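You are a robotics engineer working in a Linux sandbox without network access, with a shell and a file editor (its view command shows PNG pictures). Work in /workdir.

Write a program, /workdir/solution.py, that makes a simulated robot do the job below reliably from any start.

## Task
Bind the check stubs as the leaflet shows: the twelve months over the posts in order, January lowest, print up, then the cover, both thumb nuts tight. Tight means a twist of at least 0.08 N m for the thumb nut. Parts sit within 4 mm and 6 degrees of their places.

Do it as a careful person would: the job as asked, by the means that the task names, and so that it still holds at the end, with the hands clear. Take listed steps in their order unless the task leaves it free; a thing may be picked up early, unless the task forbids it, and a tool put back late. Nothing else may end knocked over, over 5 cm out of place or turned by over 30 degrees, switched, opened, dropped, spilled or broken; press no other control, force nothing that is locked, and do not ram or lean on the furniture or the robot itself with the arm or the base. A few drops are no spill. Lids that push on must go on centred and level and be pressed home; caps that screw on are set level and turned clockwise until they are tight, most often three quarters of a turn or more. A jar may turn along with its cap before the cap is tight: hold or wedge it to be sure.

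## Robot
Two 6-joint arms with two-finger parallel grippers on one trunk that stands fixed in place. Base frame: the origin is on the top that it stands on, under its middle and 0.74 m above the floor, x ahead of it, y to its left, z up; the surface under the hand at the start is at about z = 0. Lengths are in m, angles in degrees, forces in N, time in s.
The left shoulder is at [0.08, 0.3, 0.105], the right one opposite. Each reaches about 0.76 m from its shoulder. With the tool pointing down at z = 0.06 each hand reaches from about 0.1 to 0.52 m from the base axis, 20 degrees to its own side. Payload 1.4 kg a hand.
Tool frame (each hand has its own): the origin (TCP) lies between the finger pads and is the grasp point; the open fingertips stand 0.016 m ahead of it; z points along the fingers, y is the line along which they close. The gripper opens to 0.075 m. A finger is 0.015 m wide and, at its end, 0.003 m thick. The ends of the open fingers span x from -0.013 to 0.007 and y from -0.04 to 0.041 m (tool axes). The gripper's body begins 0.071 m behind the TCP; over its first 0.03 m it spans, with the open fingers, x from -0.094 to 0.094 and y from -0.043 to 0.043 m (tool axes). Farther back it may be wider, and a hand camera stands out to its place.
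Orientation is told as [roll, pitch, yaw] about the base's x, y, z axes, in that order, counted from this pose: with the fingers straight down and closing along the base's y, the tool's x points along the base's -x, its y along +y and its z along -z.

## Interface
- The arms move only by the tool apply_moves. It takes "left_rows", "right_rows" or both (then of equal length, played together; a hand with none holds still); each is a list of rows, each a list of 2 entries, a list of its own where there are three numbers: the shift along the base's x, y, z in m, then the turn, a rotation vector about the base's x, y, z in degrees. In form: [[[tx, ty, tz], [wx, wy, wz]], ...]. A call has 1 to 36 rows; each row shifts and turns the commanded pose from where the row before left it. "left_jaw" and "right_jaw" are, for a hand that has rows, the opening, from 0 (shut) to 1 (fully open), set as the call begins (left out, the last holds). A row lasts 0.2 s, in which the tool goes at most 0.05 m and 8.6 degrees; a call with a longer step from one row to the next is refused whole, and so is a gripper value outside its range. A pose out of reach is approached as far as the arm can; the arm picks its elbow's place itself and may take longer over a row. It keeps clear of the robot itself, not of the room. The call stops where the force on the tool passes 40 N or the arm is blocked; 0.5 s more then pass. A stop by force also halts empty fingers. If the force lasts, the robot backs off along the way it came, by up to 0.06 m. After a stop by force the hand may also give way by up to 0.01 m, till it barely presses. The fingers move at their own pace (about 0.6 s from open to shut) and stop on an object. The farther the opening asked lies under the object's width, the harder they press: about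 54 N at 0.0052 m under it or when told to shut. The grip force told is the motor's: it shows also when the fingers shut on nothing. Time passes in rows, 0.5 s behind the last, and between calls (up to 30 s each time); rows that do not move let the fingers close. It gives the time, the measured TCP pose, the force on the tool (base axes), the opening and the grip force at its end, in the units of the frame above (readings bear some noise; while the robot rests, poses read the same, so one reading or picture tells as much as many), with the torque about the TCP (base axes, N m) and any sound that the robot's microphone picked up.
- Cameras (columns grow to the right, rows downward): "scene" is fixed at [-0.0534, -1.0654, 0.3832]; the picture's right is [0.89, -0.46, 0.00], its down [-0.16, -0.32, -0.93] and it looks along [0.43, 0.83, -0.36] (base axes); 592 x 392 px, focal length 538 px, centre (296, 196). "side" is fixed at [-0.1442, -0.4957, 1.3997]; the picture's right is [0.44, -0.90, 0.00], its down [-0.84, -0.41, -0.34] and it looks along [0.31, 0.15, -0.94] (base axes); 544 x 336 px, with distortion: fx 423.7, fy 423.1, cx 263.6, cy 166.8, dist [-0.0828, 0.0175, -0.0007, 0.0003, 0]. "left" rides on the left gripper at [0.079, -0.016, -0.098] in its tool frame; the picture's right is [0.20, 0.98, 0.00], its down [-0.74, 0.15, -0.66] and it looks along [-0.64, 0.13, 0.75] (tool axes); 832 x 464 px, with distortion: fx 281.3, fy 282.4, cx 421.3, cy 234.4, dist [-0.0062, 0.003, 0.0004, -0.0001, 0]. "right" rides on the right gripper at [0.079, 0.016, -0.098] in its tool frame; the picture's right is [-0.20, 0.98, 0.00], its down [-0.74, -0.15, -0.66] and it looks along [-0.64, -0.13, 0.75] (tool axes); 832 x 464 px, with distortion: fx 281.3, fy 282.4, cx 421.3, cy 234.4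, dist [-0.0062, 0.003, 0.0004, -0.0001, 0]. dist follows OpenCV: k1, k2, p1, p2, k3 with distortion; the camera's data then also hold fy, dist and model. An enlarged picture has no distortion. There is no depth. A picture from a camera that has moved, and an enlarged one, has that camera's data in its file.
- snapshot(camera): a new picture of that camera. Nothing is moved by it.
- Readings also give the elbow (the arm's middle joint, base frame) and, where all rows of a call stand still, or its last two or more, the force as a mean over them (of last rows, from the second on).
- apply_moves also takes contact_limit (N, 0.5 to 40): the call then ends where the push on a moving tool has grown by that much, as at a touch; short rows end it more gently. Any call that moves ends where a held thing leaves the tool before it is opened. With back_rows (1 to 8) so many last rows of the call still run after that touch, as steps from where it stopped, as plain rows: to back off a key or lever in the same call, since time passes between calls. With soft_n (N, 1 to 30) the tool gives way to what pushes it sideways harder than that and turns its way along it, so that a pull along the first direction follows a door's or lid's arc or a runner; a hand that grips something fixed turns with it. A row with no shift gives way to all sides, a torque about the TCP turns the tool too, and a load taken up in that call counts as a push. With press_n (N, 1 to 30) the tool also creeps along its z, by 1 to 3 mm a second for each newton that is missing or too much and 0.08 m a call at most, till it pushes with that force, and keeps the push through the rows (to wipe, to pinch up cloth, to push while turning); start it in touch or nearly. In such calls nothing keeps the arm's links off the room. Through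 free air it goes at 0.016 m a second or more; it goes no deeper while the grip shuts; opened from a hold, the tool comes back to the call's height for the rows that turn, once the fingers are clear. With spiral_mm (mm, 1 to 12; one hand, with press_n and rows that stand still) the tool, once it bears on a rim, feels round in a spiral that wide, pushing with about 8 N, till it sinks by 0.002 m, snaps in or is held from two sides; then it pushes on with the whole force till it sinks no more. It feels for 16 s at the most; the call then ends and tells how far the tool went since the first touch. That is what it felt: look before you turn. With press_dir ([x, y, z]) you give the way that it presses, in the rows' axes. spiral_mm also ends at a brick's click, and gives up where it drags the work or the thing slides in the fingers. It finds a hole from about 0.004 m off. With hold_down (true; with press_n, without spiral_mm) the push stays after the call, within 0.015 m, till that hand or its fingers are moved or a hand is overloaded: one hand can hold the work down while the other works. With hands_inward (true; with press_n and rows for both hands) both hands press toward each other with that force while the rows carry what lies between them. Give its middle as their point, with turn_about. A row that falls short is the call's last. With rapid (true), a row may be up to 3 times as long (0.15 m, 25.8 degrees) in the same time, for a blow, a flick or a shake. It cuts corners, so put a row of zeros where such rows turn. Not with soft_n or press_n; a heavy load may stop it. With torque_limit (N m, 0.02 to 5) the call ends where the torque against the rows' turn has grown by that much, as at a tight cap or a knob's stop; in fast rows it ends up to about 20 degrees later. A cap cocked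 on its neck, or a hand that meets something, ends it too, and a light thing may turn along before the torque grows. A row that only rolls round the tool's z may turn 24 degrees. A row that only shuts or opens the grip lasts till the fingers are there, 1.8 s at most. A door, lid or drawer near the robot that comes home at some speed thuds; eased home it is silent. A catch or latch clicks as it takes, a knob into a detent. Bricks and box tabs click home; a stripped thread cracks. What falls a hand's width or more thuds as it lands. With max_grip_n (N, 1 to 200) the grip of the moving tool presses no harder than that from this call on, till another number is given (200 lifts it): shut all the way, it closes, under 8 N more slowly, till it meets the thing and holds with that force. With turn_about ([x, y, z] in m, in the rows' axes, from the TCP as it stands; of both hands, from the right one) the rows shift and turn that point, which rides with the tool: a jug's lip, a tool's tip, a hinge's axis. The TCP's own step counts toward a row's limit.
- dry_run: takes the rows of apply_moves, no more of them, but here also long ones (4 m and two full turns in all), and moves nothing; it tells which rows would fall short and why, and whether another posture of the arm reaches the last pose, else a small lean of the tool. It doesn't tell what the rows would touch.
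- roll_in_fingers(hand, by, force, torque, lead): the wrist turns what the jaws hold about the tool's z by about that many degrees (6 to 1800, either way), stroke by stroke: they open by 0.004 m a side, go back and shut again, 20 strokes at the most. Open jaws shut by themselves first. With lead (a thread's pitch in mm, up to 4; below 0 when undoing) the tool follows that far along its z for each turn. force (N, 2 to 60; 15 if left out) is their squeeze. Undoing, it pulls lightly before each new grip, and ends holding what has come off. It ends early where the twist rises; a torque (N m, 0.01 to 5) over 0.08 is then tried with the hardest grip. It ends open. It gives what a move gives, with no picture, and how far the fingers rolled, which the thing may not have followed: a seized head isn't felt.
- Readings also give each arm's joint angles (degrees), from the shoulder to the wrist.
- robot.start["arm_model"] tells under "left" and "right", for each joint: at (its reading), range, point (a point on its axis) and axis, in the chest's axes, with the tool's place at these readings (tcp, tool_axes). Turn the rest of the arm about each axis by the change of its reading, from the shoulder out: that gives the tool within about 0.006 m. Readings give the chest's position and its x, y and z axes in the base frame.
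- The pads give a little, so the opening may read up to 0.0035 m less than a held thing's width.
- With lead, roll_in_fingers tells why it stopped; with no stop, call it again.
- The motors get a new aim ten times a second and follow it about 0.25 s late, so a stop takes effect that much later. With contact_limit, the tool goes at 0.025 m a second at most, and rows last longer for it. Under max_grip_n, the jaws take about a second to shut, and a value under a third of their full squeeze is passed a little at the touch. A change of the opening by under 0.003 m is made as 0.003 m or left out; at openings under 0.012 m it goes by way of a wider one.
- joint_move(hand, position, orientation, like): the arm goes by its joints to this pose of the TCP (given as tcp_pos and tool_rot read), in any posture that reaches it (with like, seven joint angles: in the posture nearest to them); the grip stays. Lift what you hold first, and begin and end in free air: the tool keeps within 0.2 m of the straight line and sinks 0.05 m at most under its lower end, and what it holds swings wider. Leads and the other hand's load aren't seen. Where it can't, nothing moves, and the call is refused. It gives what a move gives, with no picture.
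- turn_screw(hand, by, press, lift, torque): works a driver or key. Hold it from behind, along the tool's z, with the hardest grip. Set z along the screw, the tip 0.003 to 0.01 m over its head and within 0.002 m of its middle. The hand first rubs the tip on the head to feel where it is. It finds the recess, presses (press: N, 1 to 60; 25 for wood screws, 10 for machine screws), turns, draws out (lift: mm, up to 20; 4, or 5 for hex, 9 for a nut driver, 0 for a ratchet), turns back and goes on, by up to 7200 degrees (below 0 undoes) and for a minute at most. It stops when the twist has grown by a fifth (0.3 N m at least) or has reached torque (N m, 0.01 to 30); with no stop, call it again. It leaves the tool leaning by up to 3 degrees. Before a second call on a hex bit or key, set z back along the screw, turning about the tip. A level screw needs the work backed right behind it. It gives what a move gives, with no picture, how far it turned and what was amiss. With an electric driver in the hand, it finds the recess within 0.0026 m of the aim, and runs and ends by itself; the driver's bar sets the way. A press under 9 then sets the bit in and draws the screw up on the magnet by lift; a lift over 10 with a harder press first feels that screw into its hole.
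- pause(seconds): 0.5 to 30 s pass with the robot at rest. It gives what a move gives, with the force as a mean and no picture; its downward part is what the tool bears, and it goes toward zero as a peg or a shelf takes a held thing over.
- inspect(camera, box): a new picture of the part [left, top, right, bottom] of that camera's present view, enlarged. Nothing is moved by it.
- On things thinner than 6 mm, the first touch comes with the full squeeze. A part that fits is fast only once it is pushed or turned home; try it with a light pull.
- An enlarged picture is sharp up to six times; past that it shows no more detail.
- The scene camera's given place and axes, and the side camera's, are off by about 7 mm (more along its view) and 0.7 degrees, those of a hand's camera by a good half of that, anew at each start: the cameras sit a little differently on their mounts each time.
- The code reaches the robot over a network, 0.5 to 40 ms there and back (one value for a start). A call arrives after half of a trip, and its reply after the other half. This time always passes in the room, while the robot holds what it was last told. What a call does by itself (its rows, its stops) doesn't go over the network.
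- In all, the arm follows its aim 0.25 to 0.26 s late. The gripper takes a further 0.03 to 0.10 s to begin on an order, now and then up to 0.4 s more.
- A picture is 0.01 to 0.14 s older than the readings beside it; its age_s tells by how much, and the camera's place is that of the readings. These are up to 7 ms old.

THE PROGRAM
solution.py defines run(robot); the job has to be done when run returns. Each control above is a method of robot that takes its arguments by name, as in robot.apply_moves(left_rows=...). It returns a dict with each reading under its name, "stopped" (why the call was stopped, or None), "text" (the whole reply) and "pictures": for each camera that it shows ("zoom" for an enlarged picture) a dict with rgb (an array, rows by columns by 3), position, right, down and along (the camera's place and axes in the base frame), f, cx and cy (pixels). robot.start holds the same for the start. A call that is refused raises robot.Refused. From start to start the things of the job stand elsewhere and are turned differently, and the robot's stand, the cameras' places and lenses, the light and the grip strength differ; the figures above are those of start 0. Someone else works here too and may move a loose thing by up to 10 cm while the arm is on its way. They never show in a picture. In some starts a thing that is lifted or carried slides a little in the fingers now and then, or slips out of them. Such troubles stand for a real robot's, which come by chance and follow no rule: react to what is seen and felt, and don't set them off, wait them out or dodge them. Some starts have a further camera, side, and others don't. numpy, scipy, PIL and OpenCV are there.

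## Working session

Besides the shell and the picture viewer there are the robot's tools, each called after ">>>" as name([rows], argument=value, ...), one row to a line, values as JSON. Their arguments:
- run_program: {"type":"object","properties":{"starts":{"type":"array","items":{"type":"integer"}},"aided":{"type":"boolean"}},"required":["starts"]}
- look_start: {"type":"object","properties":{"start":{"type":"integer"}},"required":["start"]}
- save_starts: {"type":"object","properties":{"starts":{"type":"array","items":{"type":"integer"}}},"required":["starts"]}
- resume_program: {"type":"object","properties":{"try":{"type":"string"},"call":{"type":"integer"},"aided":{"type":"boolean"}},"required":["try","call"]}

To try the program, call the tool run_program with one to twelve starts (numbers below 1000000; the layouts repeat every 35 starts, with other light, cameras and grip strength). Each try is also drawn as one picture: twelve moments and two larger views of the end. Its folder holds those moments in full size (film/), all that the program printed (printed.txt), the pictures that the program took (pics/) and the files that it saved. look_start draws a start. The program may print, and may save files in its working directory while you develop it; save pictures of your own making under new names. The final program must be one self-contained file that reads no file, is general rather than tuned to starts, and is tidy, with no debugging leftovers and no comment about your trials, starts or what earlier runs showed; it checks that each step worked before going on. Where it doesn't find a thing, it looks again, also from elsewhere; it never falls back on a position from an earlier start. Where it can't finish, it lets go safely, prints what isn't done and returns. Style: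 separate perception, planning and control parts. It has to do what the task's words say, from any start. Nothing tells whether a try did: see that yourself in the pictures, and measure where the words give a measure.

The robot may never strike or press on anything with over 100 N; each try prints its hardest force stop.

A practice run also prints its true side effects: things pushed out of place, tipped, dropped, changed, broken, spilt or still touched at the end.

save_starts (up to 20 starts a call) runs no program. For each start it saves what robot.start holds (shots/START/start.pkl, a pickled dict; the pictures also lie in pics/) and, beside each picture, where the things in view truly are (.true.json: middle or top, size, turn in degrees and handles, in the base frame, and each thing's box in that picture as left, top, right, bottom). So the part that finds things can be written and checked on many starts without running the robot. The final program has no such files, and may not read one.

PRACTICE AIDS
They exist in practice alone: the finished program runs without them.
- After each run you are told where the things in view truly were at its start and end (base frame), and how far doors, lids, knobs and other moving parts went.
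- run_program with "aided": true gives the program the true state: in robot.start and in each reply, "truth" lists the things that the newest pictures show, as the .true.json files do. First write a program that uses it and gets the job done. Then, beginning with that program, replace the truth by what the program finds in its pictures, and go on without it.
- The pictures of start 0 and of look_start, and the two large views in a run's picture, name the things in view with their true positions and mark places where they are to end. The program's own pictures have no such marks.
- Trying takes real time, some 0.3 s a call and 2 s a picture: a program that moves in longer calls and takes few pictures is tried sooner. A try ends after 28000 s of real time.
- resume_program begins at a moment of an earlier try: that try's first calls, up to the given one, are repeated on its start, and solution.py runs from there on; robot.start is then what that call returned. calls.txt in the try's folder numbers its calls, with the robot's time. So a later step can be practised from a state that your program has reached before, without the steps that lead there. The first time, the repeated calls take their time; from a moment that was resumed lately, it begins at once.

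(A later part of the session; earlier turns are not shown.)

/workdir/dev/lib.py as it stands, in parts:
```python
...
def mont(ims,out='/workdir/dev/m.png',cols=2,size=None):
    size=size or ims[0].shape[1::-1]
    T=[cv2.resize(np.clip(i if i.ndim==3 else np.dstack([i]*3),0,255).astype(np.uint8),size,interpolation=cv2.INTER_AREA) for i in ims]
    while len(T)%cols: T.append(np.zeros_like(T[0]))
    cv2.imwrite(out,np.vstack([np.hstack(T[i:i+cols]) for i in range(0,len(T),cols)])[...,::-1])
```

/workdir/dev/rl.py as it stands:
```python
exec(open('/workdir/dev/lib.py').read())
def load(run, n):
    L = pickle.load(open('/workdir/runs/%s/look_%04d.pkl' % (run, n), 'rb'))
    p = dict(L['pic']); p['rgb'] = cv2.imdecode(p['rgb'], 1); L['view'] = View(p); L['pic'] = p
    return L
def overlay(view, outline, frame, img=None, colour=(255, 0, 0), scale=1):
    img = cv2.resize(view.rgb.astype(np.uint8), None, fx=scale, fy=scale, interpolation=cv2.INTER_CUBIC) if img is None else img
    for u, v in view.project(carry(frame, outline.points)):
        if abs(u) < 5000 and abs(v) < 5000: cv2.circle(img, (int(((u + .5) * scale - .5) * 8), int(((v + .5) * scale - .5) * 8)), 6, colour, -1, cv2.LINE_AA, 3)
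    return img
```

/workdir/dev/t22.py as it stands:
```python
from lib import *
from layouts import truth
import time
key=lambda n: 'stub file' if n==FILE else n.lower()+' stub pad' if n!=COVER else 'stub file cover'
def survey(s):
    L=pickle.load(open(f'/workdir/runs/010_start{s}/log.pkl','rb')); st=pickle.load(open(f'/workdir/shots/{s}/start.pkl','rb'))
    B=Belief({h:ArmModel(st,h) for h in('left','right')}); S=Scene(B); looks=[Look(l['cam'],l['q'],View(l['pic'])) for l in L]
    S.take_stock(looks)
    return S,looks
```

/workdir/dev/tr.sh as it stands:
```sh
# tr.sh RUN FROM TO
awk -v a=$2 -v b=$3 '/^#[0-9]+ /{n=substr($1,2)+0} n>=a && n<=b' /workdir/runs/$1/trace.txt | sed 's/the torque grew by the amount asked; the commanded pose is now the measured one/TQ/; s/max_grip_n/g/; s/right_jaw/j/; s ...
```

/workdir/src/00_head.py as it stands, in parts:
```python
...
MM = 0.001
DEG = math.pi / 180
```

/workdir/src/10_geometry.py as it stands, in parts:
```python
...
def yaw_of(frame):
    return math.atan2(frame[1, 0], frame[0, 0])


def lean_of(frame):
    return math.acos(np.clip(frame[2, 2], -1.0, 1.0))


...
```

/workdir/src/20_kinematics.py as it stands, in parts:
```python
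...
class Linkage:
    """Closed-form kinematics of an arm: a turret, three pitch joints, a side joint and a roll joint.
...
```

View /workdir/dev/m.png

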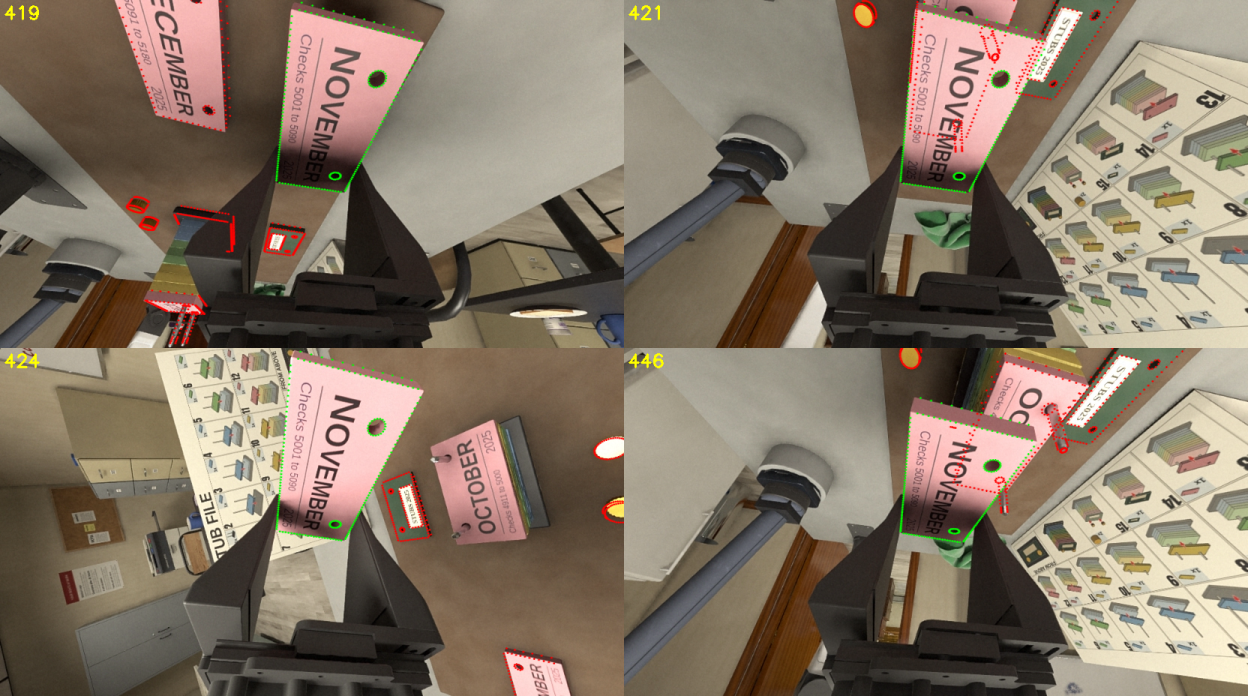

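```bash
cd /workdir && sed -n '240,372p' runs/022_start169/trace.txt | grep -v "^follow FILE" | sed 's/max_grip_n/g/; s/right_jaw/j/; s/left_jaw/j/; s/  */ /g' | cut -c1-170; cat src/30_view.py
```

```text
MOVE MAY 3.62 right [-0.34 0. -0.94] [-37.9 -0. 9.98] 0.065 False
#152 l apply 18 d [-14. 458.5 113.9] t 246 [309.2 414.7 300.1] F [0.8, -0.4, 1.1] T [0.06, -0.03, -0.03] w 65.1 0 
#153 r apply 1 {'g': 200, 'j': 0.8666666666666667} d [0. 0. 0.] t 247 [ 307.7 -414.1 300.9] F [0.2, 0.3, 0.2] T [0.0, -0.01, -0.02] w 65.1 0.1 
#154 r apply 33 d [-277.7 568.2 -229.5] t 254 [ 31.1 152.5 72.6] F [0.0, -7.5, -2.2] T [0.04, -0.05, 0.0] w 65.1 0 
#155 snapshot right
saw MAY
#156 r apply 4 {'contact_limit': 14.0} d [ -3.2 0.2 -32.5] t 256 [ 28.7 153.8 41.2] F [-0.3, -0.5, 1.0] T [-0.01, -0.03, 0.01] w 65.1 0 
#157 snapshot right
saw MAY
#158 r apply 1 d [-0.5 -0.3 -1.7] t 257 [ 28.8 152.3 37.8] F [-0.6, -6.9, -0.5] T [0.01, -0.03, 0.06] w 65.1 0.2 
#159 r apply 1 d [0.1 1.3 1.7] t 258 [ 27.8 153.5 39.8] F [-0.2, -6.3, -1.2] T [0.03, 0.0, 0.0] w 65.1 0.1 
#160 r apply 3 {'contact_limit': 14.0} d [ 0.2 0.1 -13.3] t 259 [ 26.9 155.2 32.1] F [0.5, 0.1, 1.4] T [-0.06, -0.04, 0.0] w 65.1 0.1 
#161 r apply 1 d [ 1.1 -1.5 -5.6] t 260 [ 27.3 155. 32.3] F [0.8, 0.0, 1.1] T [0.01, -0.01, -0.02] w 65.1 0 ["right hand out of reach, approached as far as the arm can: r
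#162 r apply 2 d [ 1.2 -1.2 -5.8] t 261 [ 27.3 155. 32.2] F [0.0, -0.5, 0.6] T [-0.01, 0.01, 0.05] w 65.1 0 
#163 r apply 1 d [ 1.2 -1.2 -5.7] t 262 [ 27.2 155. 32.2] F [0.6, -0.3, 1.2] T [-0.05, 0.01, 0.0] w 65.1 0 ["right hand out of reach, approached as far as the arm can: ro
#164 r apply 1 d [ 1.1 -1.2 -5.7] t 262 [ 27.2 155. 32.2] F [0.4, 0.5, 0.8] T [0.01, 0.01, -0.02] w 65.1 0 ["right hand out of reach, approached as far as the arm can: ro
#165 r apply 5 d [ 0.5 -0.4 40.8] t 264 [ 27.8 153.9 69. ] F [-0.7, -6.3, -1.3] T [0.02, -0.03, 0.01] w 65.1 0.1 
SETBACK the fingers did not get down beside MAY
CHECKPOINT call 165 stack 4 real 376 s
MOVE MAY 4.49 left [ 0. 0. -1.] [-28. 0. 9.1] 0.065 [0.37 0.07 0.02]
#166 r apply 33 d [ 279.3 -569.1 232.2] t 273 [ 306.5 -414.6 301.1] F [2.2, 0.2, 3.6] T [0.01, 0.01, 0.01] w 65.1 0.1 
#167 l apply 1 {'g': 200, 'j': 0.8666666666666667} d [0. 0. 0.] t 274 [308.9 414.7 299.9] F [-0.4, 0.4, 0.6] T [0.04, -0.02, -0.01] w 65.1 0 
#168 l apply 30 d [-264.4 -275.4 -233.1] t 281 [ 43.4 140.6 66.3] F [0.8, -1.4, -0.1] T [-0.03, -0.01, -0.04] w 65.1 0.1 
#169 snapshot left
saw MAY
#170 l apply 4 {'contact_limit': 14.0} d [ -0.1 -2.3 -29.7] t 283 [ 43.2 137.6 37.9] F [-1.2, 1.2, 1.1] T [0.0, -0.02, 0.03] w 65.1 0.2 
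#171 snapshot left
saw MAY
#172 l apply 1 d [ 1. 0.4 -2.3] t 284 [ 43.6 138. 35.9] F [0.2, -0.2, 0.6] T [-0.01, 0.0, -0.01] w 65.1 0 
#173 l apply 3 {'contact_limit': 14.0} d [ 0.2 -0.3 -13.4] t 285 [ 43.9 138.2 22.3] F [0.1, -0.3, 0.2] T [0.04, -0.05, -0.03] w 65.1 0.1 
#174 l apply 1 {'g': 20.0, 'j': 0.0} d [0. 0. 0.] t 287 [ 43.4 138. 21.3] F [0.7, -0.3, 0.3] T [0.02, 0.01, 0.0] w 51.8 16.2 
#175 l apply 5 d [ 1.5 0.9 44.9] t 289 [ 45.1 139. 64.5] F [0.1, -0.7, -1.1] T [0.01, 0.06, -0.06] w 51.8 16 
#176 snapshot left
held 1 143 [-0.06 -0.08 0.35 0.12 0.19 -0.24]
saw
#177 l apply 25 d [350.8 -76.9 4.7] t 294 [395.5 60.7 71.4] F [-2.0, 0.5, -0.2] T [-0.01, 0.01, -0.01] w 51.8 15.7 
#178 snapshot left
held 1 143 [ 0.12 0.04 -2.58 0.15 4.45 0.02]
saw APR COV FIL NOV
#179 l apply 4 d [ 1.5 1.5 -35. ] t 296 [396.8 62.4 36. ] F [-1.2, -0.7, -0.6] T [0.02, 0.0, 0.02] w 51.8 16.2 
#180 l apply 2 {'contact_limit': 14.0} d [ 0. -0.5 -11.1] t 297 [397.5 61.8 25. ] F [2.0, -1.5, 0.7] T [0.09, -0.03, 0.04] w 51.8 16.2 
#181 l apply 1 {'g': 200, 'j': 0.8} d [0. 0. 0.] t 298 [397.3 62.3 24.8] F [1.0, 0.3, 1.0] T [0.04, -0.03, -0.01] w 59.8 0 
#182 l apply 5 d [ 0.1 0.7 45. ] t 299 [398. 62.7 69.9] F [4.9, -3.5, 1.5] T [0.01, 0.03, -0.04] w 59.8 0.1 
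CHECKPOINT call 182 stack 4 real 415 s
MOVE MAY 0.000105 right [-0.34 0. -0.94] [ 4.1 -0. 9.98] 0.065 False
#183 l apply 14 d [-90.9 352.7 231.2] t 303 [307.2 416.3 300.4] F [0.2, -0.1, -0.2] T [0.03, -0.02, 0.04] w 59.8 0 
#184 r apply 1 {'g': 200, 'j': 0.8666666666666667} d [0. 0. 0.] t 304 [ 306.3 -414.6 301. ] F [1.4, 0.1, 0.8] T [0.0, 0.01, 0.01] w 65.1 0 
#185 r apply 18 d [ 58. 493.7 -225.2] t 308 [365.6 77.8 79.3] F [3.7, 6.4, 1.9] T [0.0, 0.06, 0.01] w 65.1 0.1 
#186 snapshot right
saw APR AUG COV FIL MAY NOV SEP
SETBACK MAY has moved
CHECKPOINT call 186 stack 4 real 424 s
MOVE MAY 0.808 right [-0.34 0. -0.94] [ 4.1 -0. 9.98] 0.065 False
#187 r apply 1 {'g': 200, 'j': 0.8666666666666667} d [0. 0. 0.] t 310 [364.8 78.2 78.5] F [-0.1, -0.5, -0.4] T [0.0, 0.01, 0.06] w 65.1 0 
#188 r apply 3 d [-14.1 28.5 -2.1] t 311 [350.3 106. 75.4] F [-0.5, -0.5, 0.5] T [-0.04, 0.02, 0.02] w 65.1 0 
#189 snapshot right
saw APR AUG COV FIL MAY NOV
SETBACK MAY has moved
CHECKPOINT call 189 stack 4 real 428 s
MOVE MAY 1.26 right [-0.57 0. -0.82] [ 6.88 -0. 9.22] 0.065 False
#190 r apply 1 {'g': 200, 'j': 0.8666666666666667} d [0. 0. 0.] t 313 [350.3 106. 75.5] F [-0.8, -0.9, 0.4] T [0.06, 0.03, -0.03] w 65.1 0.2 
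#191 r apply 4 d [-14.2 21.8 1.2] t 314 [336.2 127.9 72.6] F [-1.1, -5.9, -2.8] T [-0.01, -0.03, 0.05] w 65.1 0.1 
#192 snapshot right
saw APR COV DEC FIL MAY NOV OCT
#193 r apply 4 {'contact_limit': 14.0} d [ -0.3 0.2 -26.7] t 316 [336.5 128.4 47.7] F [-0.8, -1.2, 0.1] T [0.0, 0.0, -0.02] w 65.1 0 
#194 snapshot right
saw APR COV DEC FIL MAY NOV OCT
#195 r apply 1 d [-0.1 -0.6 -2.5] t 317 [335.8 128. 44.3] F [2.2, 3.6, 1.3] T [-0.02, 0.08, 0.02] w 65.1 0.1 
#196 r apply 3 {'contact_limit': 14.0} d [ 0.4 0. -12.1] t 318 [336.2 128. 34.1] F [0.0, -0.8, 0.5] T [-0.02, -0.02, 0.0] w 65.1 0.1 
#197 r apply 1 d [ 0.2 -0. -1.9] t 319 [337. 128. 33.1] F [-0.9, 0.0, 0.6] T [-0.03, 0.03, -0.02] w 65.1 0.1 
#198 r apply 1 d [ 0.2 -0.5 -0.9] t 320 [336.9 128. 32.6] F [0.9, -0.2, -0.5] T [-0.01, 0.02, 0.03] w 65.1 0.1 
#199 r apply 1 {'g': 20.0, 'j': 0.0} d [0. 0. 0.] t 322 [337.5 126.6 32.1] F [1.1, 5.1, 1.0] T [-0.03, 0.04, 0.02] w 51.2 15.9 
#200 r apply 5 d [ 0.3 -0.4 40.8] t 324 [337. 126.9 71.1] F [-0.5, -1.2, -0.1] T [-0.02, 0.0, -0.01] w 51.2 16.1 
#201 snapshot right
held 0.958 138 [ 0.31 0.74 0.85 -0.18 -0.13 0.13]
saw APR COV DEC FIL NOV OCT
#202 r apply 17 d [ -58. -170.4 118.3] t 328 [278.3 -43.4 188.2] F [0.0, 0.9, 0.2] T [0.0, 0.0, 0.0] w 51.2 16.2 
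#203 snapshot right
held 0.884 129 [ 0.26 0.11 0.02 -0.07 0. -0.13]
saw APR COV FIL NOV OCT
#204 r apply 5 d [43.5 -0.3 -2.9] t 330 [321.1 -44.7 185.7] F [-2.1, -0.7, -2.1] T [0.0, -0.01, -0.06] w 51.2 15.7 
#205 r apply 1 d [ 0.6 1. -0.5] t 331 [321.4 -43.5 185.4] F [-1.3, -0.9, -1.0] T [0.0, -0.05, -0.04] w 51.2 15.8 
#206 snapshot right
held 0.925 135 [-0.15 -0.05 -0.05 0.17 -0.02 0.04]
saw APR COV FIL OCT
#207 r apply 1 d [-0.4 0.4 -5.2] t 332 [321.7 -42.5 182.7] F [1.3, 1.5, 1.9] T [-0.01, 0.04, 0.02] w 51.2 15.9 
#208 r apply 1 d [-0.8 -0.5 -2.5] t 332 [321.2 -43.3 179.4] F [1.1, -0.8, 0.6] T [0.02, 0.04, 0.02] w 51.2 15.8 
#209 r apply 1 d [-0.2 0.2 0.8] t 333 [321.2 -43.4 178.6] F [-0.2, 0.0, 0.3] T [0.02, 0.02, 0.0] w 51.2 15.7 
#210 r apply 1 d [-0.2 0.2 1.6] t 335 [320.4 -42.6 179.9] F [0.8, 0.2, -1.8] T [0.0, -0.04, 0.0] w 51.2 15.6 
#211 r apply 1 d [ 0.5 -0.4 0.3] t 336 [321.4 -43.7 180.2] F [1.5, 0.9, 0.6] T [-0.02, 0.01, -0.02] w 51.2 16 
over the tips [-0.33 -0.46 0.03 -0.08 0.08 0.18]
#212 r apply 3 {'contact_limit': 14.0} d [ 0.4 -0.3 -12. ] t 337 [321.1 -43.3 168.2] F [2.1, 1.1, -0.4] T [-0.07, 0.02, -0.01] w 51.2 15.5 
#213 snapshot right
held 0.861 124 [ 0.3 -0.03 0.07 -0.08 0.05 0.06]
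holes [[ 0.01 -0.43 -8.95] [ 0.01 -0.24 -8.97]]
#214 r apply 5 {'contact_limit': 14.0} d [ -0.2 0.2 -51.6] t 340 [321.3 -43.5 117.4] F [3.2, 1.6, 1.4] T [-0.1, 0.04, -0.03] w 51.2 15.9 
released at [ 0.86 0.94 37.21]
#215 r apply 1 {'g': 200, 'j': 0.8666666666666667} d [0. 0. 0.] t 341 [321.3 -43.2 117.7] F [-0.1, 0.2, -0.8] T [-0.03, 0.02, 0.02] w 65.1 0.1 
#216 r apply 5 d [-0.8 0.5 50.5] t 343 [320.6 -43.4 168.6] F [-0.6, -0.3, -0.6] T [-0.01, 0.0, 0.01] w 65.1 0.1 
#217 snapshot right
#218 r apply 3 d [-0. 0.6 16.6] t 344 [321.5 -42.1 184.7] F [-1.9, -0.8, -0.8] T [-0.02, -0.04, 0.03] w 65.1 0.1 
on posts 0 0.829 116 [-0.32 0.29 0.42 0.05 -0.06 0.47] MAY
CHECKPOINT call 218 stack 5 real 471 s
SETBACK no grip found for JUNE
CHECKPOINT call 218 stack 5 real 472 s
#219 r apply 21 d [72.5 11.6 40.2] t 351 [392.7 -29.1 224.3] F [4.0, 1.4, 1.7] T [-0.05, 0.06, 0.06] w 65.1 0.1 
#220 snapshot right
on posts 0 0.918 169 [ 0.17 -0.8 -10. -0.06 -0.52 0.37] MAY
CHECKPOINT call 220 stack 5 real 480 s
SETBACK no grip found for JUNE
CHECKPOINT call 220 stack 5 real 481 s
#221 r apply 14 d [33.9 58.3 -7.3] t 358 [427.8 27.2 219.9] F [5.2, 3.6, 4.0] T [-0.03, 0.04, 0.0] w 65.1 0 
#222 snapshot right
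on posts 0 0 0 [0. 0. 0. 0. 0. 0.] None
CHECKPOINT call 222 stack 5 real 487 s
MOVE JUNE 0.343 left [ 0.42 0. -0.91] [8.93 0. 9.86] 0.065 False
#223 r apply 15 d [-120.7 -442.4 81.3] t 362 [ 307.9 -414.2 300.5] F [1.7, 0.1, 0.4] T [-0.01, -0.01, -0.03] w 65.1 0 
#224 l apply 1 {'g': 200, 'j': 0.8666666666666667} d [0. 0. 0.] t 363 [306.4 416.1 300.5] F [0.8, -1.2, 0.1] T [-0.02, 0.01, -0.02] w 64.8 0 
# ================================================================ perception

PIXEL_MIDDLE = 0.5
GAMMA = 2.2


class View:
    """One picture with its lens. Poses of things are given in the camera's frame."""

    def __init__(self, picture):
        self.rgb = np.asarray(picture["rgb"], np.float32)
        self.height, self.width = self.rgb.shape[:2]
        self.focal = np.array([picture["f"], picture.get("fy", picture["f"])], float)
        self.centre = np.array([picture["cx"], picture["cy"]], float)
        self.dist = np.asarray(picture.get("dist", np.zeros(5)), float)
        axes = np.column_stack([picture["right"], picture["down"], picture["along"]])
        self.told = pose(picture["position"], Rotation.from_matrix(axes).as_matrix())
        self.hidden = np.zeros((self.height, self.width), np.uint8)

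    def project(self, points):
        """Pixels of points in the camera's frame."""
        points = np.asarray(points, float)
        depth = np.maximum(points[..., 2], 1e-3)
        x, y = points[..., 0] / depth, points[..., 1] / depth
        k1, k2, p1, p2, k3 = self.dist
        r2 = np.minimum(x * x + y * y, 4.0)
        gain = 1 + r2 * (k1 + r2 * (k2 + r2 * k3))
        bent = np.stack([x * gain + 2 * p1 * x * y + p2 * (r2 + 2 * x * x),
                         y * gain + 2 * p2 * x * y + p1 * (r2 + 2 * y * y)], -1)
        return bent * self.focal + self.centre - PIXEL_MIDDLE

    def rays(self, pixels):
        """Unit directions, in the camera's frame, of the given pixels."""
        pixels = np.asarray(pixels, float)
        rays = np.ones(pixels.shape[:-1] + (3,))
        rays[..., :2] = (pixels - self.centre) / self.focal
        for _ in range(4):
            rays[..., :2] += (pixels - self.project(rays)) / self.focal
        return rays / np.linalg.norm(rays, axis=-1, keepdims=True)

    def sample(self, pixels, image=None):
        """Colours at a two-dimensional array of pixels."""
        image = self.rgb if image is None else image
        return cv2.remap(image, np.asarray(pixels, np.float32), None, cv2.INTER_LINEAR,
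                         borderMode=cv2.BORDER_REPLICATE)

    def hide(self, corners):
        """Marks what lies behind the convex body with these corners."""
        if corners[:, 2].min() > 5 * MM:
            hull = cv2.convexHull(np.round(np.clip(self.project(corners), -9000, 9000)).astype(np.int32))
            cv2.fillConvexPoly(self.hidden, hull, 1)
            cv2.polylines(self.hidden, [hull], True, 1, 3)

    def without(self, bodies):
        """A copy in which what lies behind those bodies is marked too."""
        view = copy.copy(self)
        view.hidden = self.hidden.copy()
        for corners in bodies:
            view.hide(corners)
        return view

    def shrunk(self, factor):
        """A copy with fewer pixels, by a whole factor."""
        view = copy.copy(self)
        view.height, view.width = self.height // factor, self.width // factor
        whole = np.s_[:view.height * factor, :view.width * factor]
        view.rgb = cv2.resize(self.rgb[whole], (view.width, view.height), interpolation=cv2.INTER_AREA)
        view.hidden = self.hidden[whole][factor // 2::factor, factor // 2::factor]
        view.focal, view.centre = self.focal / factor, self.centre / factor
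        return view

    def shows(self, pixels, margin=1):
        """Which pixels lie in the picture and are not known to be covered."""
        u, v = pixels[..., 0], pixels[..., 1]
        inside = (u >= margin) & (v >= margin) & (u < self.width - margin) & (v < self.height - margin)
        rows = np.clip(v, 0, self.height - 1).astype(int)
        columns = np.clip(u, 0, self.width - 1).astype(int)
        return inside & (self.hidden[rows, columns] == 0)

    def face(self, frame, size, step):
        """The plane z = 0 of a frame seen square-on (x to the right, y up), and where it shows."""
        x = np.arange(-size[0] / 2 + step / 2, size[0] / 2, step)
        y = np.arange(size[1] / 2 - step / 2, -size[1] / 2, -step)
        grid = np.stack([*np.meshgrid(x, y), np.zeros((len(y), len(x)))], -1)
        points = carry(frame, grid)
        pixels = self.project(points)
        return self.sample(pixels), self.shows(pixels) & (points[..., 2] > 0.01)
```

```bash
cd /workdir && cat dev/lib.py | head -40; cat > dev/t47.py <<'E'
exec(open('/workdir/dev/rl.py').read())
for c in (182,218,220,222):
    S=pickle.load(open('/workdir/runs/022_start169/state_%d.pkl'%c,'rb'))
    T=S['belief']['things']; f=T.get('JUNE', S['scene']['last_seen'].get('JUNE'))
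    print(c,'JUNE' in T, np.round(f[:3,3]/MM,1), round(yaw_of(f)/DEG,1), round(lean_of(f)/DEG,1))
    print({k[:3]:np.round(v[:3,3]/MM).tolist() for k,v in T.items()})
L=load('022_start169',220)
for t in L['truth'] or []: print({k:v for k,v in t.items() if k!='boxes' and k!='box'})
E
python3 dev/t47.py | cut -c1-420
```

```text
import glob,sys,pickle
for _f in sorted(glob.glob('/workdir/src/*.py')): exec(compile(open(_f).read(),_f,'exec'))
MMDEG=np.array([MM]*3+[DEG]*3)
def trace(*a): pass
np.set_printoptions(suppress=True,linewidth=170,precision=4)
def mont(ims,out='/workdir/dev/m.png',cols=2,size=None):
    size=size or ims[0].shape[1::-1]
    T=[cv2.resize(np.clip(i if i.ndim==3 else np.dstack([i]*3),0,255).astype(np.uint8),size,interpolation=cv2.INTER_AREA) for i in ims]
    while len(T)%cols: T.append(np.zeros_like(T[0]))
    cv2.imwrite(out,np.vstack([np.hstack(T[i:i+cols]) for i in range(0,len(T),cols)])[...,::-1])
182 True [504.6  80.   -4.6] 11.7 2.4
{'SEP': [350.0, -192.0, 16.0], 'AUG': [446.0, -328.0, 16.0], 'OCT': [254.0, 103.0, 16.0], 'NOV': [472.0, 227.0, 16.0], 'DEC': [347.0, 269.0, 16.0], 'JUN': [505.0, 80.0, -5.0], 'COV': [445.0, -44.0, 14.0], 'JUL': [182.0, -337.0, 14.0], 'FIL': [320.0, -45.0, 18.0], 'FIR': [245.0, -51.0, 19.0], 'SEC': [193.0, -21.0, 15.0], 'APR': [319.0, -45.0, 58.0], 'MAY': [369.0, 69.0, 16.0]}
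218 False [504.5  80.   -4.8] 11.7 2.5
{'SEP': [350.0, -192.0, 16.0], 'AUG': [446.0, -328.0, 16.0], 'OCT': [254.0, 103.0, 16.0], 'NOV': [472.0, 227.0, 16.0], 'DEC': [347.0, 269.0, 16.0], 'COV': [445.0, -44.0, 14.0], 'JUL': [182.0, -337.0, 15.0], 'FIL': [320.0, -45.0, 18.0], 'FIR': [245.0, -51.0, 19.0], 'SEC': [193.0, -21.0, 15.0], 'MAY': [320.0, -45.0, 68.0]}
220 False [510.6  72.6  -9.5] 13.4 0.7
{'SEP': [350.0, -192.0, 16.0], 'AUG': [446.0, -328.0, 16.0], 'OCT': [254.0, 103.0, 16.0], 'NOV': [472.0, 227.0, 16.0], 'DEC': [347.0, 269.0, 16.0], 'COV': [445.0, -44.0, 14.0], 'JUL': [182.0, -337.0, 15.0], 'FIL': [320.0, -44.0, 18.0], 'FIR': [245.0, -51.0, 19.0], 'SEC': [193.0, -21.0, 15.0], 'MAY': [320.0, -45.0, 68.0]}
222 True [499.4  66.8  10.7] 14.3 4.5
{'SEP': [350.0, -192.0, 16.0], 'AUG': [446.0, -328.0, 16.0], 'OCT': [254.0, 103.0, 16.0], 'NOV': [472.0, 227.0, 16.0], 'DEC': [347.0, 269.0, 16.0], 'COV': [445.0, -44.0, 14.0], 'JUL': [182.0, -337.0, 15.0], 'FIL': [320.0, -44.0, 18.0], 'FIR': [245.0, -51.0, 19.0], 'SEC': [193.0, -21.0, 15.0], 'MAY': [320.0, -45.0, 68.0], 'JUN': [499.0, 67.0, 11.0]}
{'name': 'stub file', 'centre': [0.32, -0.045, 0.081], 'size': [0.13, 0.075, 0.149], 'yaw': -90.0, 'tilt': 0, 'foot_top_z': [0.006, 0.155]}
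{'name': 'january stub pad', 'centre': [0.32, -0.045, 0.023], 'size': [0.105, 0.052, 0.01], 'yaw': -90.0, 'tilt': 0, 'foot_top_z': [0.018, 0.028]}
{'name': 'february stub pad', 'centre': [0.319, -0.044, 0.033], 'size': [0.105, 0.052, 0.01], 'yaw': -90.0, 'tilt': 0, 'foot_top_z': [0.028, 0.038]}
{'name': 'march stub pad', 'centre': [0.319, -0.044, 0.043], 'size': [0.105, 0.052, 0.01], 'yaw': -89.0, 'tilt': 0, 'foot_top_z': [0.038, 0.048]}
{'name': 'april stub pad', 'centre': [0.319, -0.045, 0.053], 'size': [0.105, 0.052, 0.01], 'yaw': -90.0, 'tilt': 0, 'foot_top_z': [0.048, 0.058]}
{'name': 'may stub pad', 'centre': [0.321, -0.046, 0.063], 'size': [0.105, 0.052, 0.01], 'yaw': -90.0, 'tilt': 0, 'foot_top_z': [0.058, 0.068]}
{'name': 'june stub pad', 'centre': [0.496, 0.063, 0.011], 'size': [0.105, 0.052, 0.01], 'yaw': 15.0, 'tilt': 6, 'foot_top_z': [0.0, 0.022]}
{'name': 'july stub pad', 'centre': [0.183, -0.336, 0.009], 'size': [0.105, 0.052, 0.01], 'yaw': -160.0, 'tilt': 4, 'foot_top_z': [0.0, 0.019]}
{'name': 'august stub pad', 'centre': [0.445, -0.328, 0.011], 'size': [0.105, 0.052, 0.01], 'yaw': -90.0, 'tilt': 0, 'foot_top_z': [0.006, 0.016]}
{'name': 'september stub pad', 'centre': [0.35, -0.192, 0.011], 'size': [0.105, 0.052, 0.01], 'yaw': -86.0, 'tilt': 0, 'foot_top_z': [0.006, 0.016]}
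{'name': 'october stub pad', 'centre': [0.255, 0.102, 0.011], 'size': [0.105, 0.052, 0.01], 'yaw': -92.0, 'tilt': 0, 'foot_top_z': [0.006, 0.016]}
{'name': 'november stub pad', 'centre': [0.472, 0.225, 0.011], 'size': [0.105, 0.052, 0.01], 'yaw': 164.0, 'tilt': 0, 'foot_top_z': [0.006, 0.016]}
{'name': 'december stub pad', 'centre': [0.348, 0.267, 0.011], 'size': [0.105, 0.052, 0.01], 'yaw': 71.0, 'tilt': 0, 'foot_top_z': [0.006, 0.016]}
{'name': 'stub file cover', 'centre': [0.445, -0.045, 0.01], 'size': [0.109, 0.054, 0.008], 'yaw': -92.0, 'tilt': 0, 'foot_top_z': [0.006, 0.014]}
{'name': 'thumb nut', 'centre': [0.246, -0.052, 0.013], 'size': [0.019, 0.019, 0.013], 'yaw': 73.0, 'tilt': 0, 'foot_top_z': [0.006, 0.019]}
{'name': 'thumb nut', 'centre': [0.197, -0.022, 0.01], 'size': [0.019, 0.019, 0.013], 'yaw': 74.0, 'tilt': 23, 'foot_top_z': [-0.001, 0.02]}
```

```bash
cd /workdir && sed -n '232,360p' runs/022_start150/trace.txt | grep -E "MOVE|reach|SETBACK" | sed 's/max_grip_n/g/; s/right_jaw/j/; s/left_jaw/j/; s/  */ /g; s/F \[.*\] T \[[^]]*\]//' | cut -c1-330 | head -24; ls runs/022_start150 | grep -v -E "look_|state_"; cat src/35_nuts.py | head -60
```

```text
MOVE MAY 6.75 left [ 0.34 0. -0.94] [-4.1 0. 9.98] 0.065 False
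#152 l apply 4 {'contact_limit': 14.0} d [ -0.9 -0.2 -28.4] t 237 [ 16.8 110.8 59. ]  w 65.2 0 ["left hand out of reach, approached as far as the arm can: row 2 (row 2: the arm would meet the robot's body; short by 0.005 m and 0.0 degrees)"]
#154 l apply 3 d [ 0.5 -0.8 -20. ] t 238 [ 17. 110.9 57.6]  w 65.2 0.1 ["left hand out of reach, approached as far as the arm can: row 1 (row 1: the arm would meet the robot's body; short by 0.004 m and 0.0 degrees)"]
#155 l apply 3 d [ 0.6 -1. -18.6] t 238 [ 17.1 110.9 57.6]  w 65.2 0.1 ["left hand out of reach, approached as far as the arm can: row 1 (row 1: the arm would meet the robot's body; short by 0.004 m and 0.0 degrees)"]
#156 l apply 4 {'contact_limit': 14.0} d [ 0.4 -1.2 -31.7] t 239 [ 17.1 111. 57.6]  w 65.2 0.1 ["left hand out of reach, approached as far as the arm can: row 1 (row 1: the arm would meet the robot's body; short by 0.005 m and 0.0 degrees)"]
SETBACK the fingers did not get down beside MAY
MOVE MAY 7.98 left [ 0.34 0. -0.94] [-4.1 0. 9.98] 0.065 False
#161 l apply 4 {'contact_limit': 14.0} d [ -0.4 -0.5 -31.2] t 245 [ 17.8 109.8 59.7]  w 65.2 0.2 ["left hand out of reach, approached as far as the arm can: row 3 (row 3: the arm would meet the robot's body; short by 0.011 m and 0.0 degrees)"]
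#163 l apply 3 d [ -0.1 0.2 -20.6] t 245 [ 17.8 109.8 59.7]  w 65.2 0.1 ["left hand out of reach, approached as far as the arm can: row 1 (row 1: the arm would meet the robot's body; short by 0.004 m and 0.0 degrees)"]
#164 l apply 3 d [ 0.2 0.1 -20.6] t 246 [ 17.8 109.4 58.7]  w 65.2 0 ["left hand out of reach, approached as far as the arm can: row 1 (row 1: the arm would meet the robot's body; short by 0.004 m and 0.0 degrees)"]
#165 l apply 4 {'contact_limit': 14.0} d [ 0. 0.4 -32.7] t 247 [ 17.8 109.4 58.7]  w 65.2 0.1 ["left hand out of reach, approached as far as the arm can: row 1 (row 1: the arm would meet the robot's body; short by 0.005 m and 0.0 degrees)"]
SETBACK the fingers did not get down beside MAY
MOVE MAY 9.41 right [ 0.09 -0. -1. ] [-1.05 0. 8.55] 0.065 [ 0.23 -0.21 0.02]
#169 r apply 23 d [-287.7 552.9 -229.8] t 260 [ 42.5 137.7 81.3]  w 65.0 0.1 ['right hand out of reach, approached as far as the arm can: row 22 (row 22: the arm would meet the other arm; short by 0.012 m and 1.0 degrees)']
SETBACK the arm was stopped on its way
MOVE MAY 9.65 left [ 0.34 0. -0.94] [-4.1 0. 9.98] 0.065 False
#174 l apply 4 {'contact_limit': 14.0} d [ -0.5 -0.2 -32. ] t 274 [ 16.7 110.5 60.9]  w 65.2 0.1 ["left hand out of reach, approached as far as the arm can: row 2 (row 2: the arm would meet the robot's body; short by 0.004 m and 0.0 degrees)"]
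#176 l apply 3 d [ 0.8 -0.6 -21.5] t 275 [ 17.1 110.3 60.8]  w 65.2 0 ["left hand out of reach, approached as far as the arm can: row 1 (row 1: the arm would meet the robot's body; short by 0.004 m and 0.0 degrees)"]
#177 l apply 3 d [ 0.7 -0.5 -21.4] t 276 [ 17.1 110.3 60.8]  w 65.2 0 ["left hand out of reach, approached as far as the arm can: row 1 (row 1: the arm would meet the robot's body; short by 0.005 m and 0.0 degrees)"]
#178 l apply 4 {'contact_limit': 14.0} d [ 0.5 -0.6 -34.5] t 276 [ 17.1 110.3 60.8]  w 65.2 0 ["left hand out of reach, approached as far as the arm can: row 1 (row 1: the arm would meet the robot's body; short by 0.005 m and 0.0 degrees)"]
SETBACK the fingers did not get down beside MAY
MOVE MAY 10.9 right [ 0.09 -0. -1. ] [-1.05 0. 8.55] 0.065 [ 0.23 -0.21 0.02]
#182 r apply 23 d [-287. 552.8 -228.3] t 290 [ 41.3 137.3 81.2]  w 65.0 0 ['right hand out of reach, approached as far as the arm can: row 22 (row 22: the arm would meet the other arm; short by 0.011 m and 1.0 degrees)']
SETBACK the arm was stopped on its way
calls.txt
film
film.png
pics
printed.txt
solution.py
start.pkl
trace.txt
NUT_MIDDLE = raised(-NUT_SIZE[2] / 2)
NUT_TURNED_OVER = pose(-Z * NUT_SIZE[2], rotation(X * math.pi))
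TOOTH_PITCH = 2 * math.pi / NUT_TEETH


def nut_ends(frame):
    """The camera's place in a nut's frame, and the heights of the end nearer to it and of the farther one."""
    eye = inverse(frame)[:3, 3]
    return (eye, 0.0, -NUT_SIZE[2]) if eye[2] > -NUT_SIZE[2] / 2 else (eye, -NUT_SIZE[2], 0.0)


def barrel_outline(frame):
    """A nut as a plain cylinder: the near rim, the two sides, and what shows of the far rim."""
    eye, near, far = nut_ends(frame)
    radius = (NUT_SIZE[0] - TOOTH_DEPTH) / 2
    edges = [circle_edge(Z * near, radius, 0, 48)]
    if norm(eye[:2]) > 0.2 * norm(eye):
        other = circle_edge(Z * far, radius, 0, 48)
        edges.append(other[other.outward @ eye > 0.3 * norm(eye[:2])])
        edges.append(cylinder_sides(frame, -Z * 2 * MM, Z * (2 * MM - NUT_SIZE[2]), NUT_SIZE[0] / 2, 1.5 * MM))
    return joined(edges)


def knurl_outline(frame):
    """The same edges with the teeth of the knurl."""
    eye, near, far = nut_ends(frame)
    radial = circle_edge(np.zeros(3), 1.0, 0, 2 * NUT_TEETH).points
    corners = radial * (NUT_SIZE[0] / 2 - TOOTH_DEPTH * (np.arange(len(radial)) % 2))[:, None]
    runs = np.roll(corners, -1, axis=0) - corners
    along = runs / norm(runs[0])
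    rim = joined([Outline(corners + share * runs, np.cross(along, Z), along, np.zeros(len(runs))) for share in (0.33, 0.67)])
    edges = [rim.shifted(Z * near)]
    if norm(eye[:2]) > 0.2 * norm(eye):
        edges.append(rim[rim.points @ eye > 0.6 * NUT_SIZE[0] / 2 * norm(eye[:2])].shifted(Z * far))
        aside = np.cross(Z, eye) / norm(eye[:2])
        bearing = (corners @ aside) / (norm(eye[:2]) - corners @ eye / norm(eye[:2]))
        for side, tooth in ((-1, corners[bearing.argmin()]), (1, corners[bearing.argmax()])):
            edges.append(straight_edge(tooth - Z * 2 * MM, tooth + Z * (2 * MM - NUT_SIZE[2]), side * aside, 0, 1 * MM))
    return joined(edges)


def at_scale(view, frame, pixel):
    """The view shrunk until a pixel at that pose is about so large."""
    return view.shrunk(max(1, round(pixel * view.focal[0] / frame[2, 3])))


def fit_barrel(view, frame, covariance):
    return fit_outline(at_scale(view, frame, 0.5 * MM), barrel_outline, frame, covariance)


def fit_knurl(view, frame):
    """Refines a nut's pose on its teeth, whichever way they are turned."""
    view, spread = at_scale(view, frame, 0.2 * MM), covariance_of(np.array([0.4, 0.4, 0.4]) * MM, 2 * DEG)
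    fits = [fit_outline(view, knurl_outline, frame @ flat_pose(0, 0, 0, share * TOOTH_PITCH), spread)
            for share in (-0.375, -0.125, 0.125, 0.375)]
    return max(fits, key=lambda fit: fit.support)


def without_spin(fit, like):
    """The fit of a round part, turned about its axis as `like` is, and telling nothing of that turn."""
```

```bash
cd /workdir && cat > dev/t48.py <<'E'
exec(open('/workdir/dev/rl.py').read())
S=pickle.load(open('/workdir/runs/022_start150/start.pkl','rb'))
ims=[np.asarray(p['rgb']) for k,p in S['pictures'].items() if k in('scene','side')]
ims.append(load('022_start150',151)['view'].rgb)
mont(ims,size=(592,380))
for c in sorted(int(f.split('_')[-1][:-4]) for f in glob.glob('/workdir/runs/022_start150/state_*.pkl'))[4:5]:
    T=pickle.load(open('/workdir/runs/022_start150/state_%d.pkl'%c,'rb'))
    print(c,{k[:3]:np.round(np.r_[v[:3,3]/MM,yaw_of(v)/DEG]).tolist() for k,v in T['belief']['things'].items()}, T['scene']['mat'])
print(Linkage(S,'left').foot, Linkage(S,'right').foot)
E
python3 dev/t48.py; cat dev/mock.py | head -80; cat dev/mockall.sh; ls dev/x*.py; cat dev/x8.py
```

```text
148 {'MAY': [29.0, 120.0, 10.0, -126.0], 'SEP': [338.0, -243.0, 16.0, -86.0], 'OCT': [223.0, 36.0, 16.0, -22.0], 'NOV': [436.0, 188.0, 16.0, -88.0], 'DEC': [341.0, 188.0, 16.0, -93.0], 'JUN': [440.0, 88.0, 16.0, 175.0], 'COV': [415.0, -77.0, 14.0, -70.0], 'AUG': [432.0, -380.0, 16.0, -90.0], 'JUL': [171.0, -385.0, 15.0, 168.0], 'FIL': [309.0, -95.0, 18.0, -91.0], 'FIR': [197.0, -48.0, 18.0, 9.0], 'SEC': [232.0, -151.0, 19.0, 1.0], 'APR': [309.0, -95.0, 58.0, -91.0]} [[ 1.      0.0087  0.      0.339 ]
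 [-0.0087  1.      0.     -0.095 ]
 [ 0.      0.      1.      0.006 ]
 [ 0.      0.      0.      1.    ]]
[0.06   0.2998 0.    ] [ 0.06   -0.3002  0.    ]
from t22 import *
NOM=truth(3)
def true_frame(t,h):
    # tilt direction unknown: level at the highest point's height for tilted things
    return flat_pose(*t['centre'][:2],t['centre'][2]+h/2,t['yaw']*DEG)
def mock(s):
    st=pickle.load(open(f'/workdir/shots/{s}/start.pkl','rb')); T=truth(s); B=Belief({h:ArmModel(st,h) for h in HANDS}); S=Scene(B)
    for h,m in B.models.items(): B.trust_home(h,3*MM)
    d=np.median([np.subtract(T[k]['centre'],NOM[k]['centre'])[:2] for k in T if 'pad' in k and k in NOM and abs(T[k]['yaw']+90)<7 and abs(NOM[k]['yaw']+90)<7],0); d=np.round(d/.05)*.05
    S.mat=flat_pose(.299+d[0],-.097+d[1],MAT_TOP,0); S.leaflet=S.mat@pose((.164,-.235,-MAT_TOP)); S.cloths=[(S.mat@flat_pose(.02,-.46,-.006,0),np.array([.22,.18])),(S.mat@flat_pose(.24,.47,-.006,0),np.array([.24,.2]))]
    for n in LEAVES:
        if key(n) in T:
            f=true_frame(T[key(n)],size_of(n)[2]); f[2,3]=max(f[2,3],size_of(n)[2]+(MAT_TOP if S.ground_under(n,f)!=0 else 0)); B.place(n,f,np.zeros(6))
    B.place(FILE,flat_pose(*T['stub file']['centre'][:2],.018,T['stub file']['yaw']*DEG),np.zeros(6))
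    for n,t in zip(NUTS,[t for k,t in T.items() if 'nut' in k]): B.place(n,true_frame(t,.013),np.zeros(6))
    return S,st
def describe(g):
    z=g.tool[:3,2]; s=1 if g.tool[1,1]>0 else -1; return '%s%+d a%d'%(g.hand[0],s,round(-math.atan2(z[0]*s,-z[2])/DEG))
def act(S,P,n,mv):
    g,spot=mv.grip,mv.spot; m=S.belief.models[g.hand]; a=m.joints(raised(APPROACH)@S.things[n]@g.tool); txt=''
    if router_for(S,g.hand,g.opening).route(posture(g.hand,PARKED),a) is None: txt+=' NOROUTE1'
    c,lean,low=P.threading(g.hand,n,g.tool[None]); b=m.joints((P.over_posts(n,HOVER)@lean[0] if spot is None else raised(APPROACH)@spot)@g.tool)
    S.belief.forget(n); S.held=Held(n,inverse(g.tool@m.mount))
    if router_for(S,g.hand,.052).route(a,b) is None: txt+=' NOROUTE2'
    S.held=None; txt+=' '+describe(g)+' u%d'%(g.tool[0,3]/MM)
    if spot is None: return txt+' c%.1f f%d'%(mv.cost,(low[0]+POST_HEIGHT-stack_height(S.stack))/MM)
    S.belief.place(n,spot,np.zeros(6)); return txt+' >'
def act_nut(S,P,n,mv):
    g,spot=mv.grip,mv.spot; m=S.belief.models[g.hand]; a=m.joints(raised(APPROACH)@S.things[n]@g.tool); txt=''
    if router_for(S,g.hand,g.opening).route(posture(g.hand,PARKED),a) is None: txt+=' NOROUTE1'
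    S.belief.forget(n); S.held=Held(n,inverse(g.tool@m.mount))
    if spot is None: st,=P.strokes(g.hand,n,g.tool[None]); b=m.joints(S.seat(n)@raised(P.OVERHEAD)@st.tool)
    else: b=m.joints(raised(APPROACH)@spot@g.tool)
    if router_for(S,g.hand,.018).route(a,b) is None: txt+=' NOROUTE2'
    S.held=None; txt+=' %s l%d'%(g.hand[0],round(math.degrees(math.atan2(-g.tool[2,0],-g.tool[2,2]))))
    if spot is not None: S.belief.place(n,P.rest(n,spot),np.zeros(6)); return txt+' >'
    S.put_on_post(n,S.seat(n)@raised(NUT_HOME)); b=P.best_stroke(n)
    return txt+' c%.1f m%d S%s%d/%d c%.1f'%(mv.cost,round(st.angle/DEG),b.hand[0],round(math.degrees(math.atan2(-b.tool[2,0],-b.tool[2,2]))),round(b.angle/DEG),b.cost)
def shifted(S): pass
if __name__=='__main__':
  for s in map(int,sys.argv[1:]):
    S,st=mock(s); PL,PN=LeafPlanner(S),NutPlanner(S); out=[]; t=time.time()
    of=lambda n:(PN,act_nut) if n in NUTS else (PL,act)
    for n in LEAVES+NUTS:
        for o in S.loose_parts():
            mv=o!=n and of(o)[0].precaution(o)
            if mv: out.append('EARLY '+o[:3]+of(o)[1](S,of(o)[0],o,mv))
        txt=n[:3]; P,A=of(n)
        for k in range(3):
            mv=P.plan(n)
            if mv.grip is None: txt+=' NONE'; break
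            txt+=A(S,P,n,mv)
            if mv.spot is None: break
        if n in LEAVES: S.stack.append(n)
        if n==COVER: S.belief.place(COVER,S.things[FILE]@raised(stack_height(S.stack)),np.zeros(6))
        out.append(txt)
    print(s,'%.0fs'%(time.time()-t),' | '.join(out),flush=True)
cd /workdir/dev; (python3 mock.py $(seq 0 2 34) > a.txt &  python3 mock.py $(seq 1 2 33) > b.txt; wait); sort -n a.txt b.txt > all.txt; python3 - <<'F'
import re
for l in open('/workdir/dev/all.txt'):
    p=l.strip().split(' | '); print(' '.join(p[0].split()[:2]),'re',l.count('>'),'maxc',max(map(float,re.findall(r' c([\d.]+|inf)',l))),'fall',max(map(int,re.findall(r' f(\d+)',l))),[x for x in p if 'NO' in x.replace('NOV','') or x.count('>')>1 or 'EARLY' in x], p[-2:])
F
dev/x1.py
dev/x2.py
dev/x3.py
dev/x4.py
dev/x5.py
dev/x6.py
dev/x7.py
dev/x8.py
dev/xp.py

def EXPERIMENT(job):
    import re
    w = job.worker; R = w.robot.r
    for hand, arm in w.arms.items(): arm.follow([posture(hand, w.LIFTED), posture(hand, PARKED)])
    rnd = np.random.default_rng(5)
    hand = 'left'; arm = w.arms[hand]; L = arm.model.linkage; out = []
    nominal = {h: ArmModel(R.start, h) for h in HANDS}
    for m in nominal.values(): m.errors[:] = 0
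    router = Router(nominal[hand], robot_boxes(nominal, hand), keep_out_boxes(nominal), hand_spheres(hand, 0.026), np.zeros((0, 4)))
    arm.follow([posture(hand, (0, 30, 75, 75, 0, 0))]); goals = []
    while len(goals) < 500:
        turn = rotation(Z * rnd.uniform(-4, 4)) @ rotation(Y * rnd.uniform(-50, 50) * DEG) @ rotation(X * rnd.normal() * 12 * DEG) @ TOOL_DOWN
        goal = pose((rnd.uniform(-0.02, 0.2), rnd.uniform(-0.3, 0.55), rnd.uniform(0.012, 0.04)), turn)
        q = L.joints(goal)
        if L.margin(q) > 2 * DEG and -0.04 < router.own_gaps(q[None])[0] < 0.02: goals.append(q)
    K = {}
    for opening in (0.026, 0.065):
        arm.set_jaws(opening); K[opening] = []
        for q in goals:
            up = L.joints(raised(0.07) @ L.forward(q))
            if not L.margin(up) > 0: up = arm.q + 0.7 * (q - arm.q)
            path = np.vstack([np.linspace(arm.q, up, 9)[:-1], np.linspace(up, q, 25)])
            try: r = R.dry_run(**{hand + '_rows': rows_between(L.forward(path)).tolist()})
            except R.Refused as e: continue
            out.append((path, r['text'], opening)); m = re.search(r'\(row (\d+)', r['text']); K[opening].append(int(m[1]) if m else 0)
    pickle.dump(dict(hand=hand, out=out), open('probe.pkl', 'wb'))
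    for k, v in K.items(): print(k, v[:40])
```

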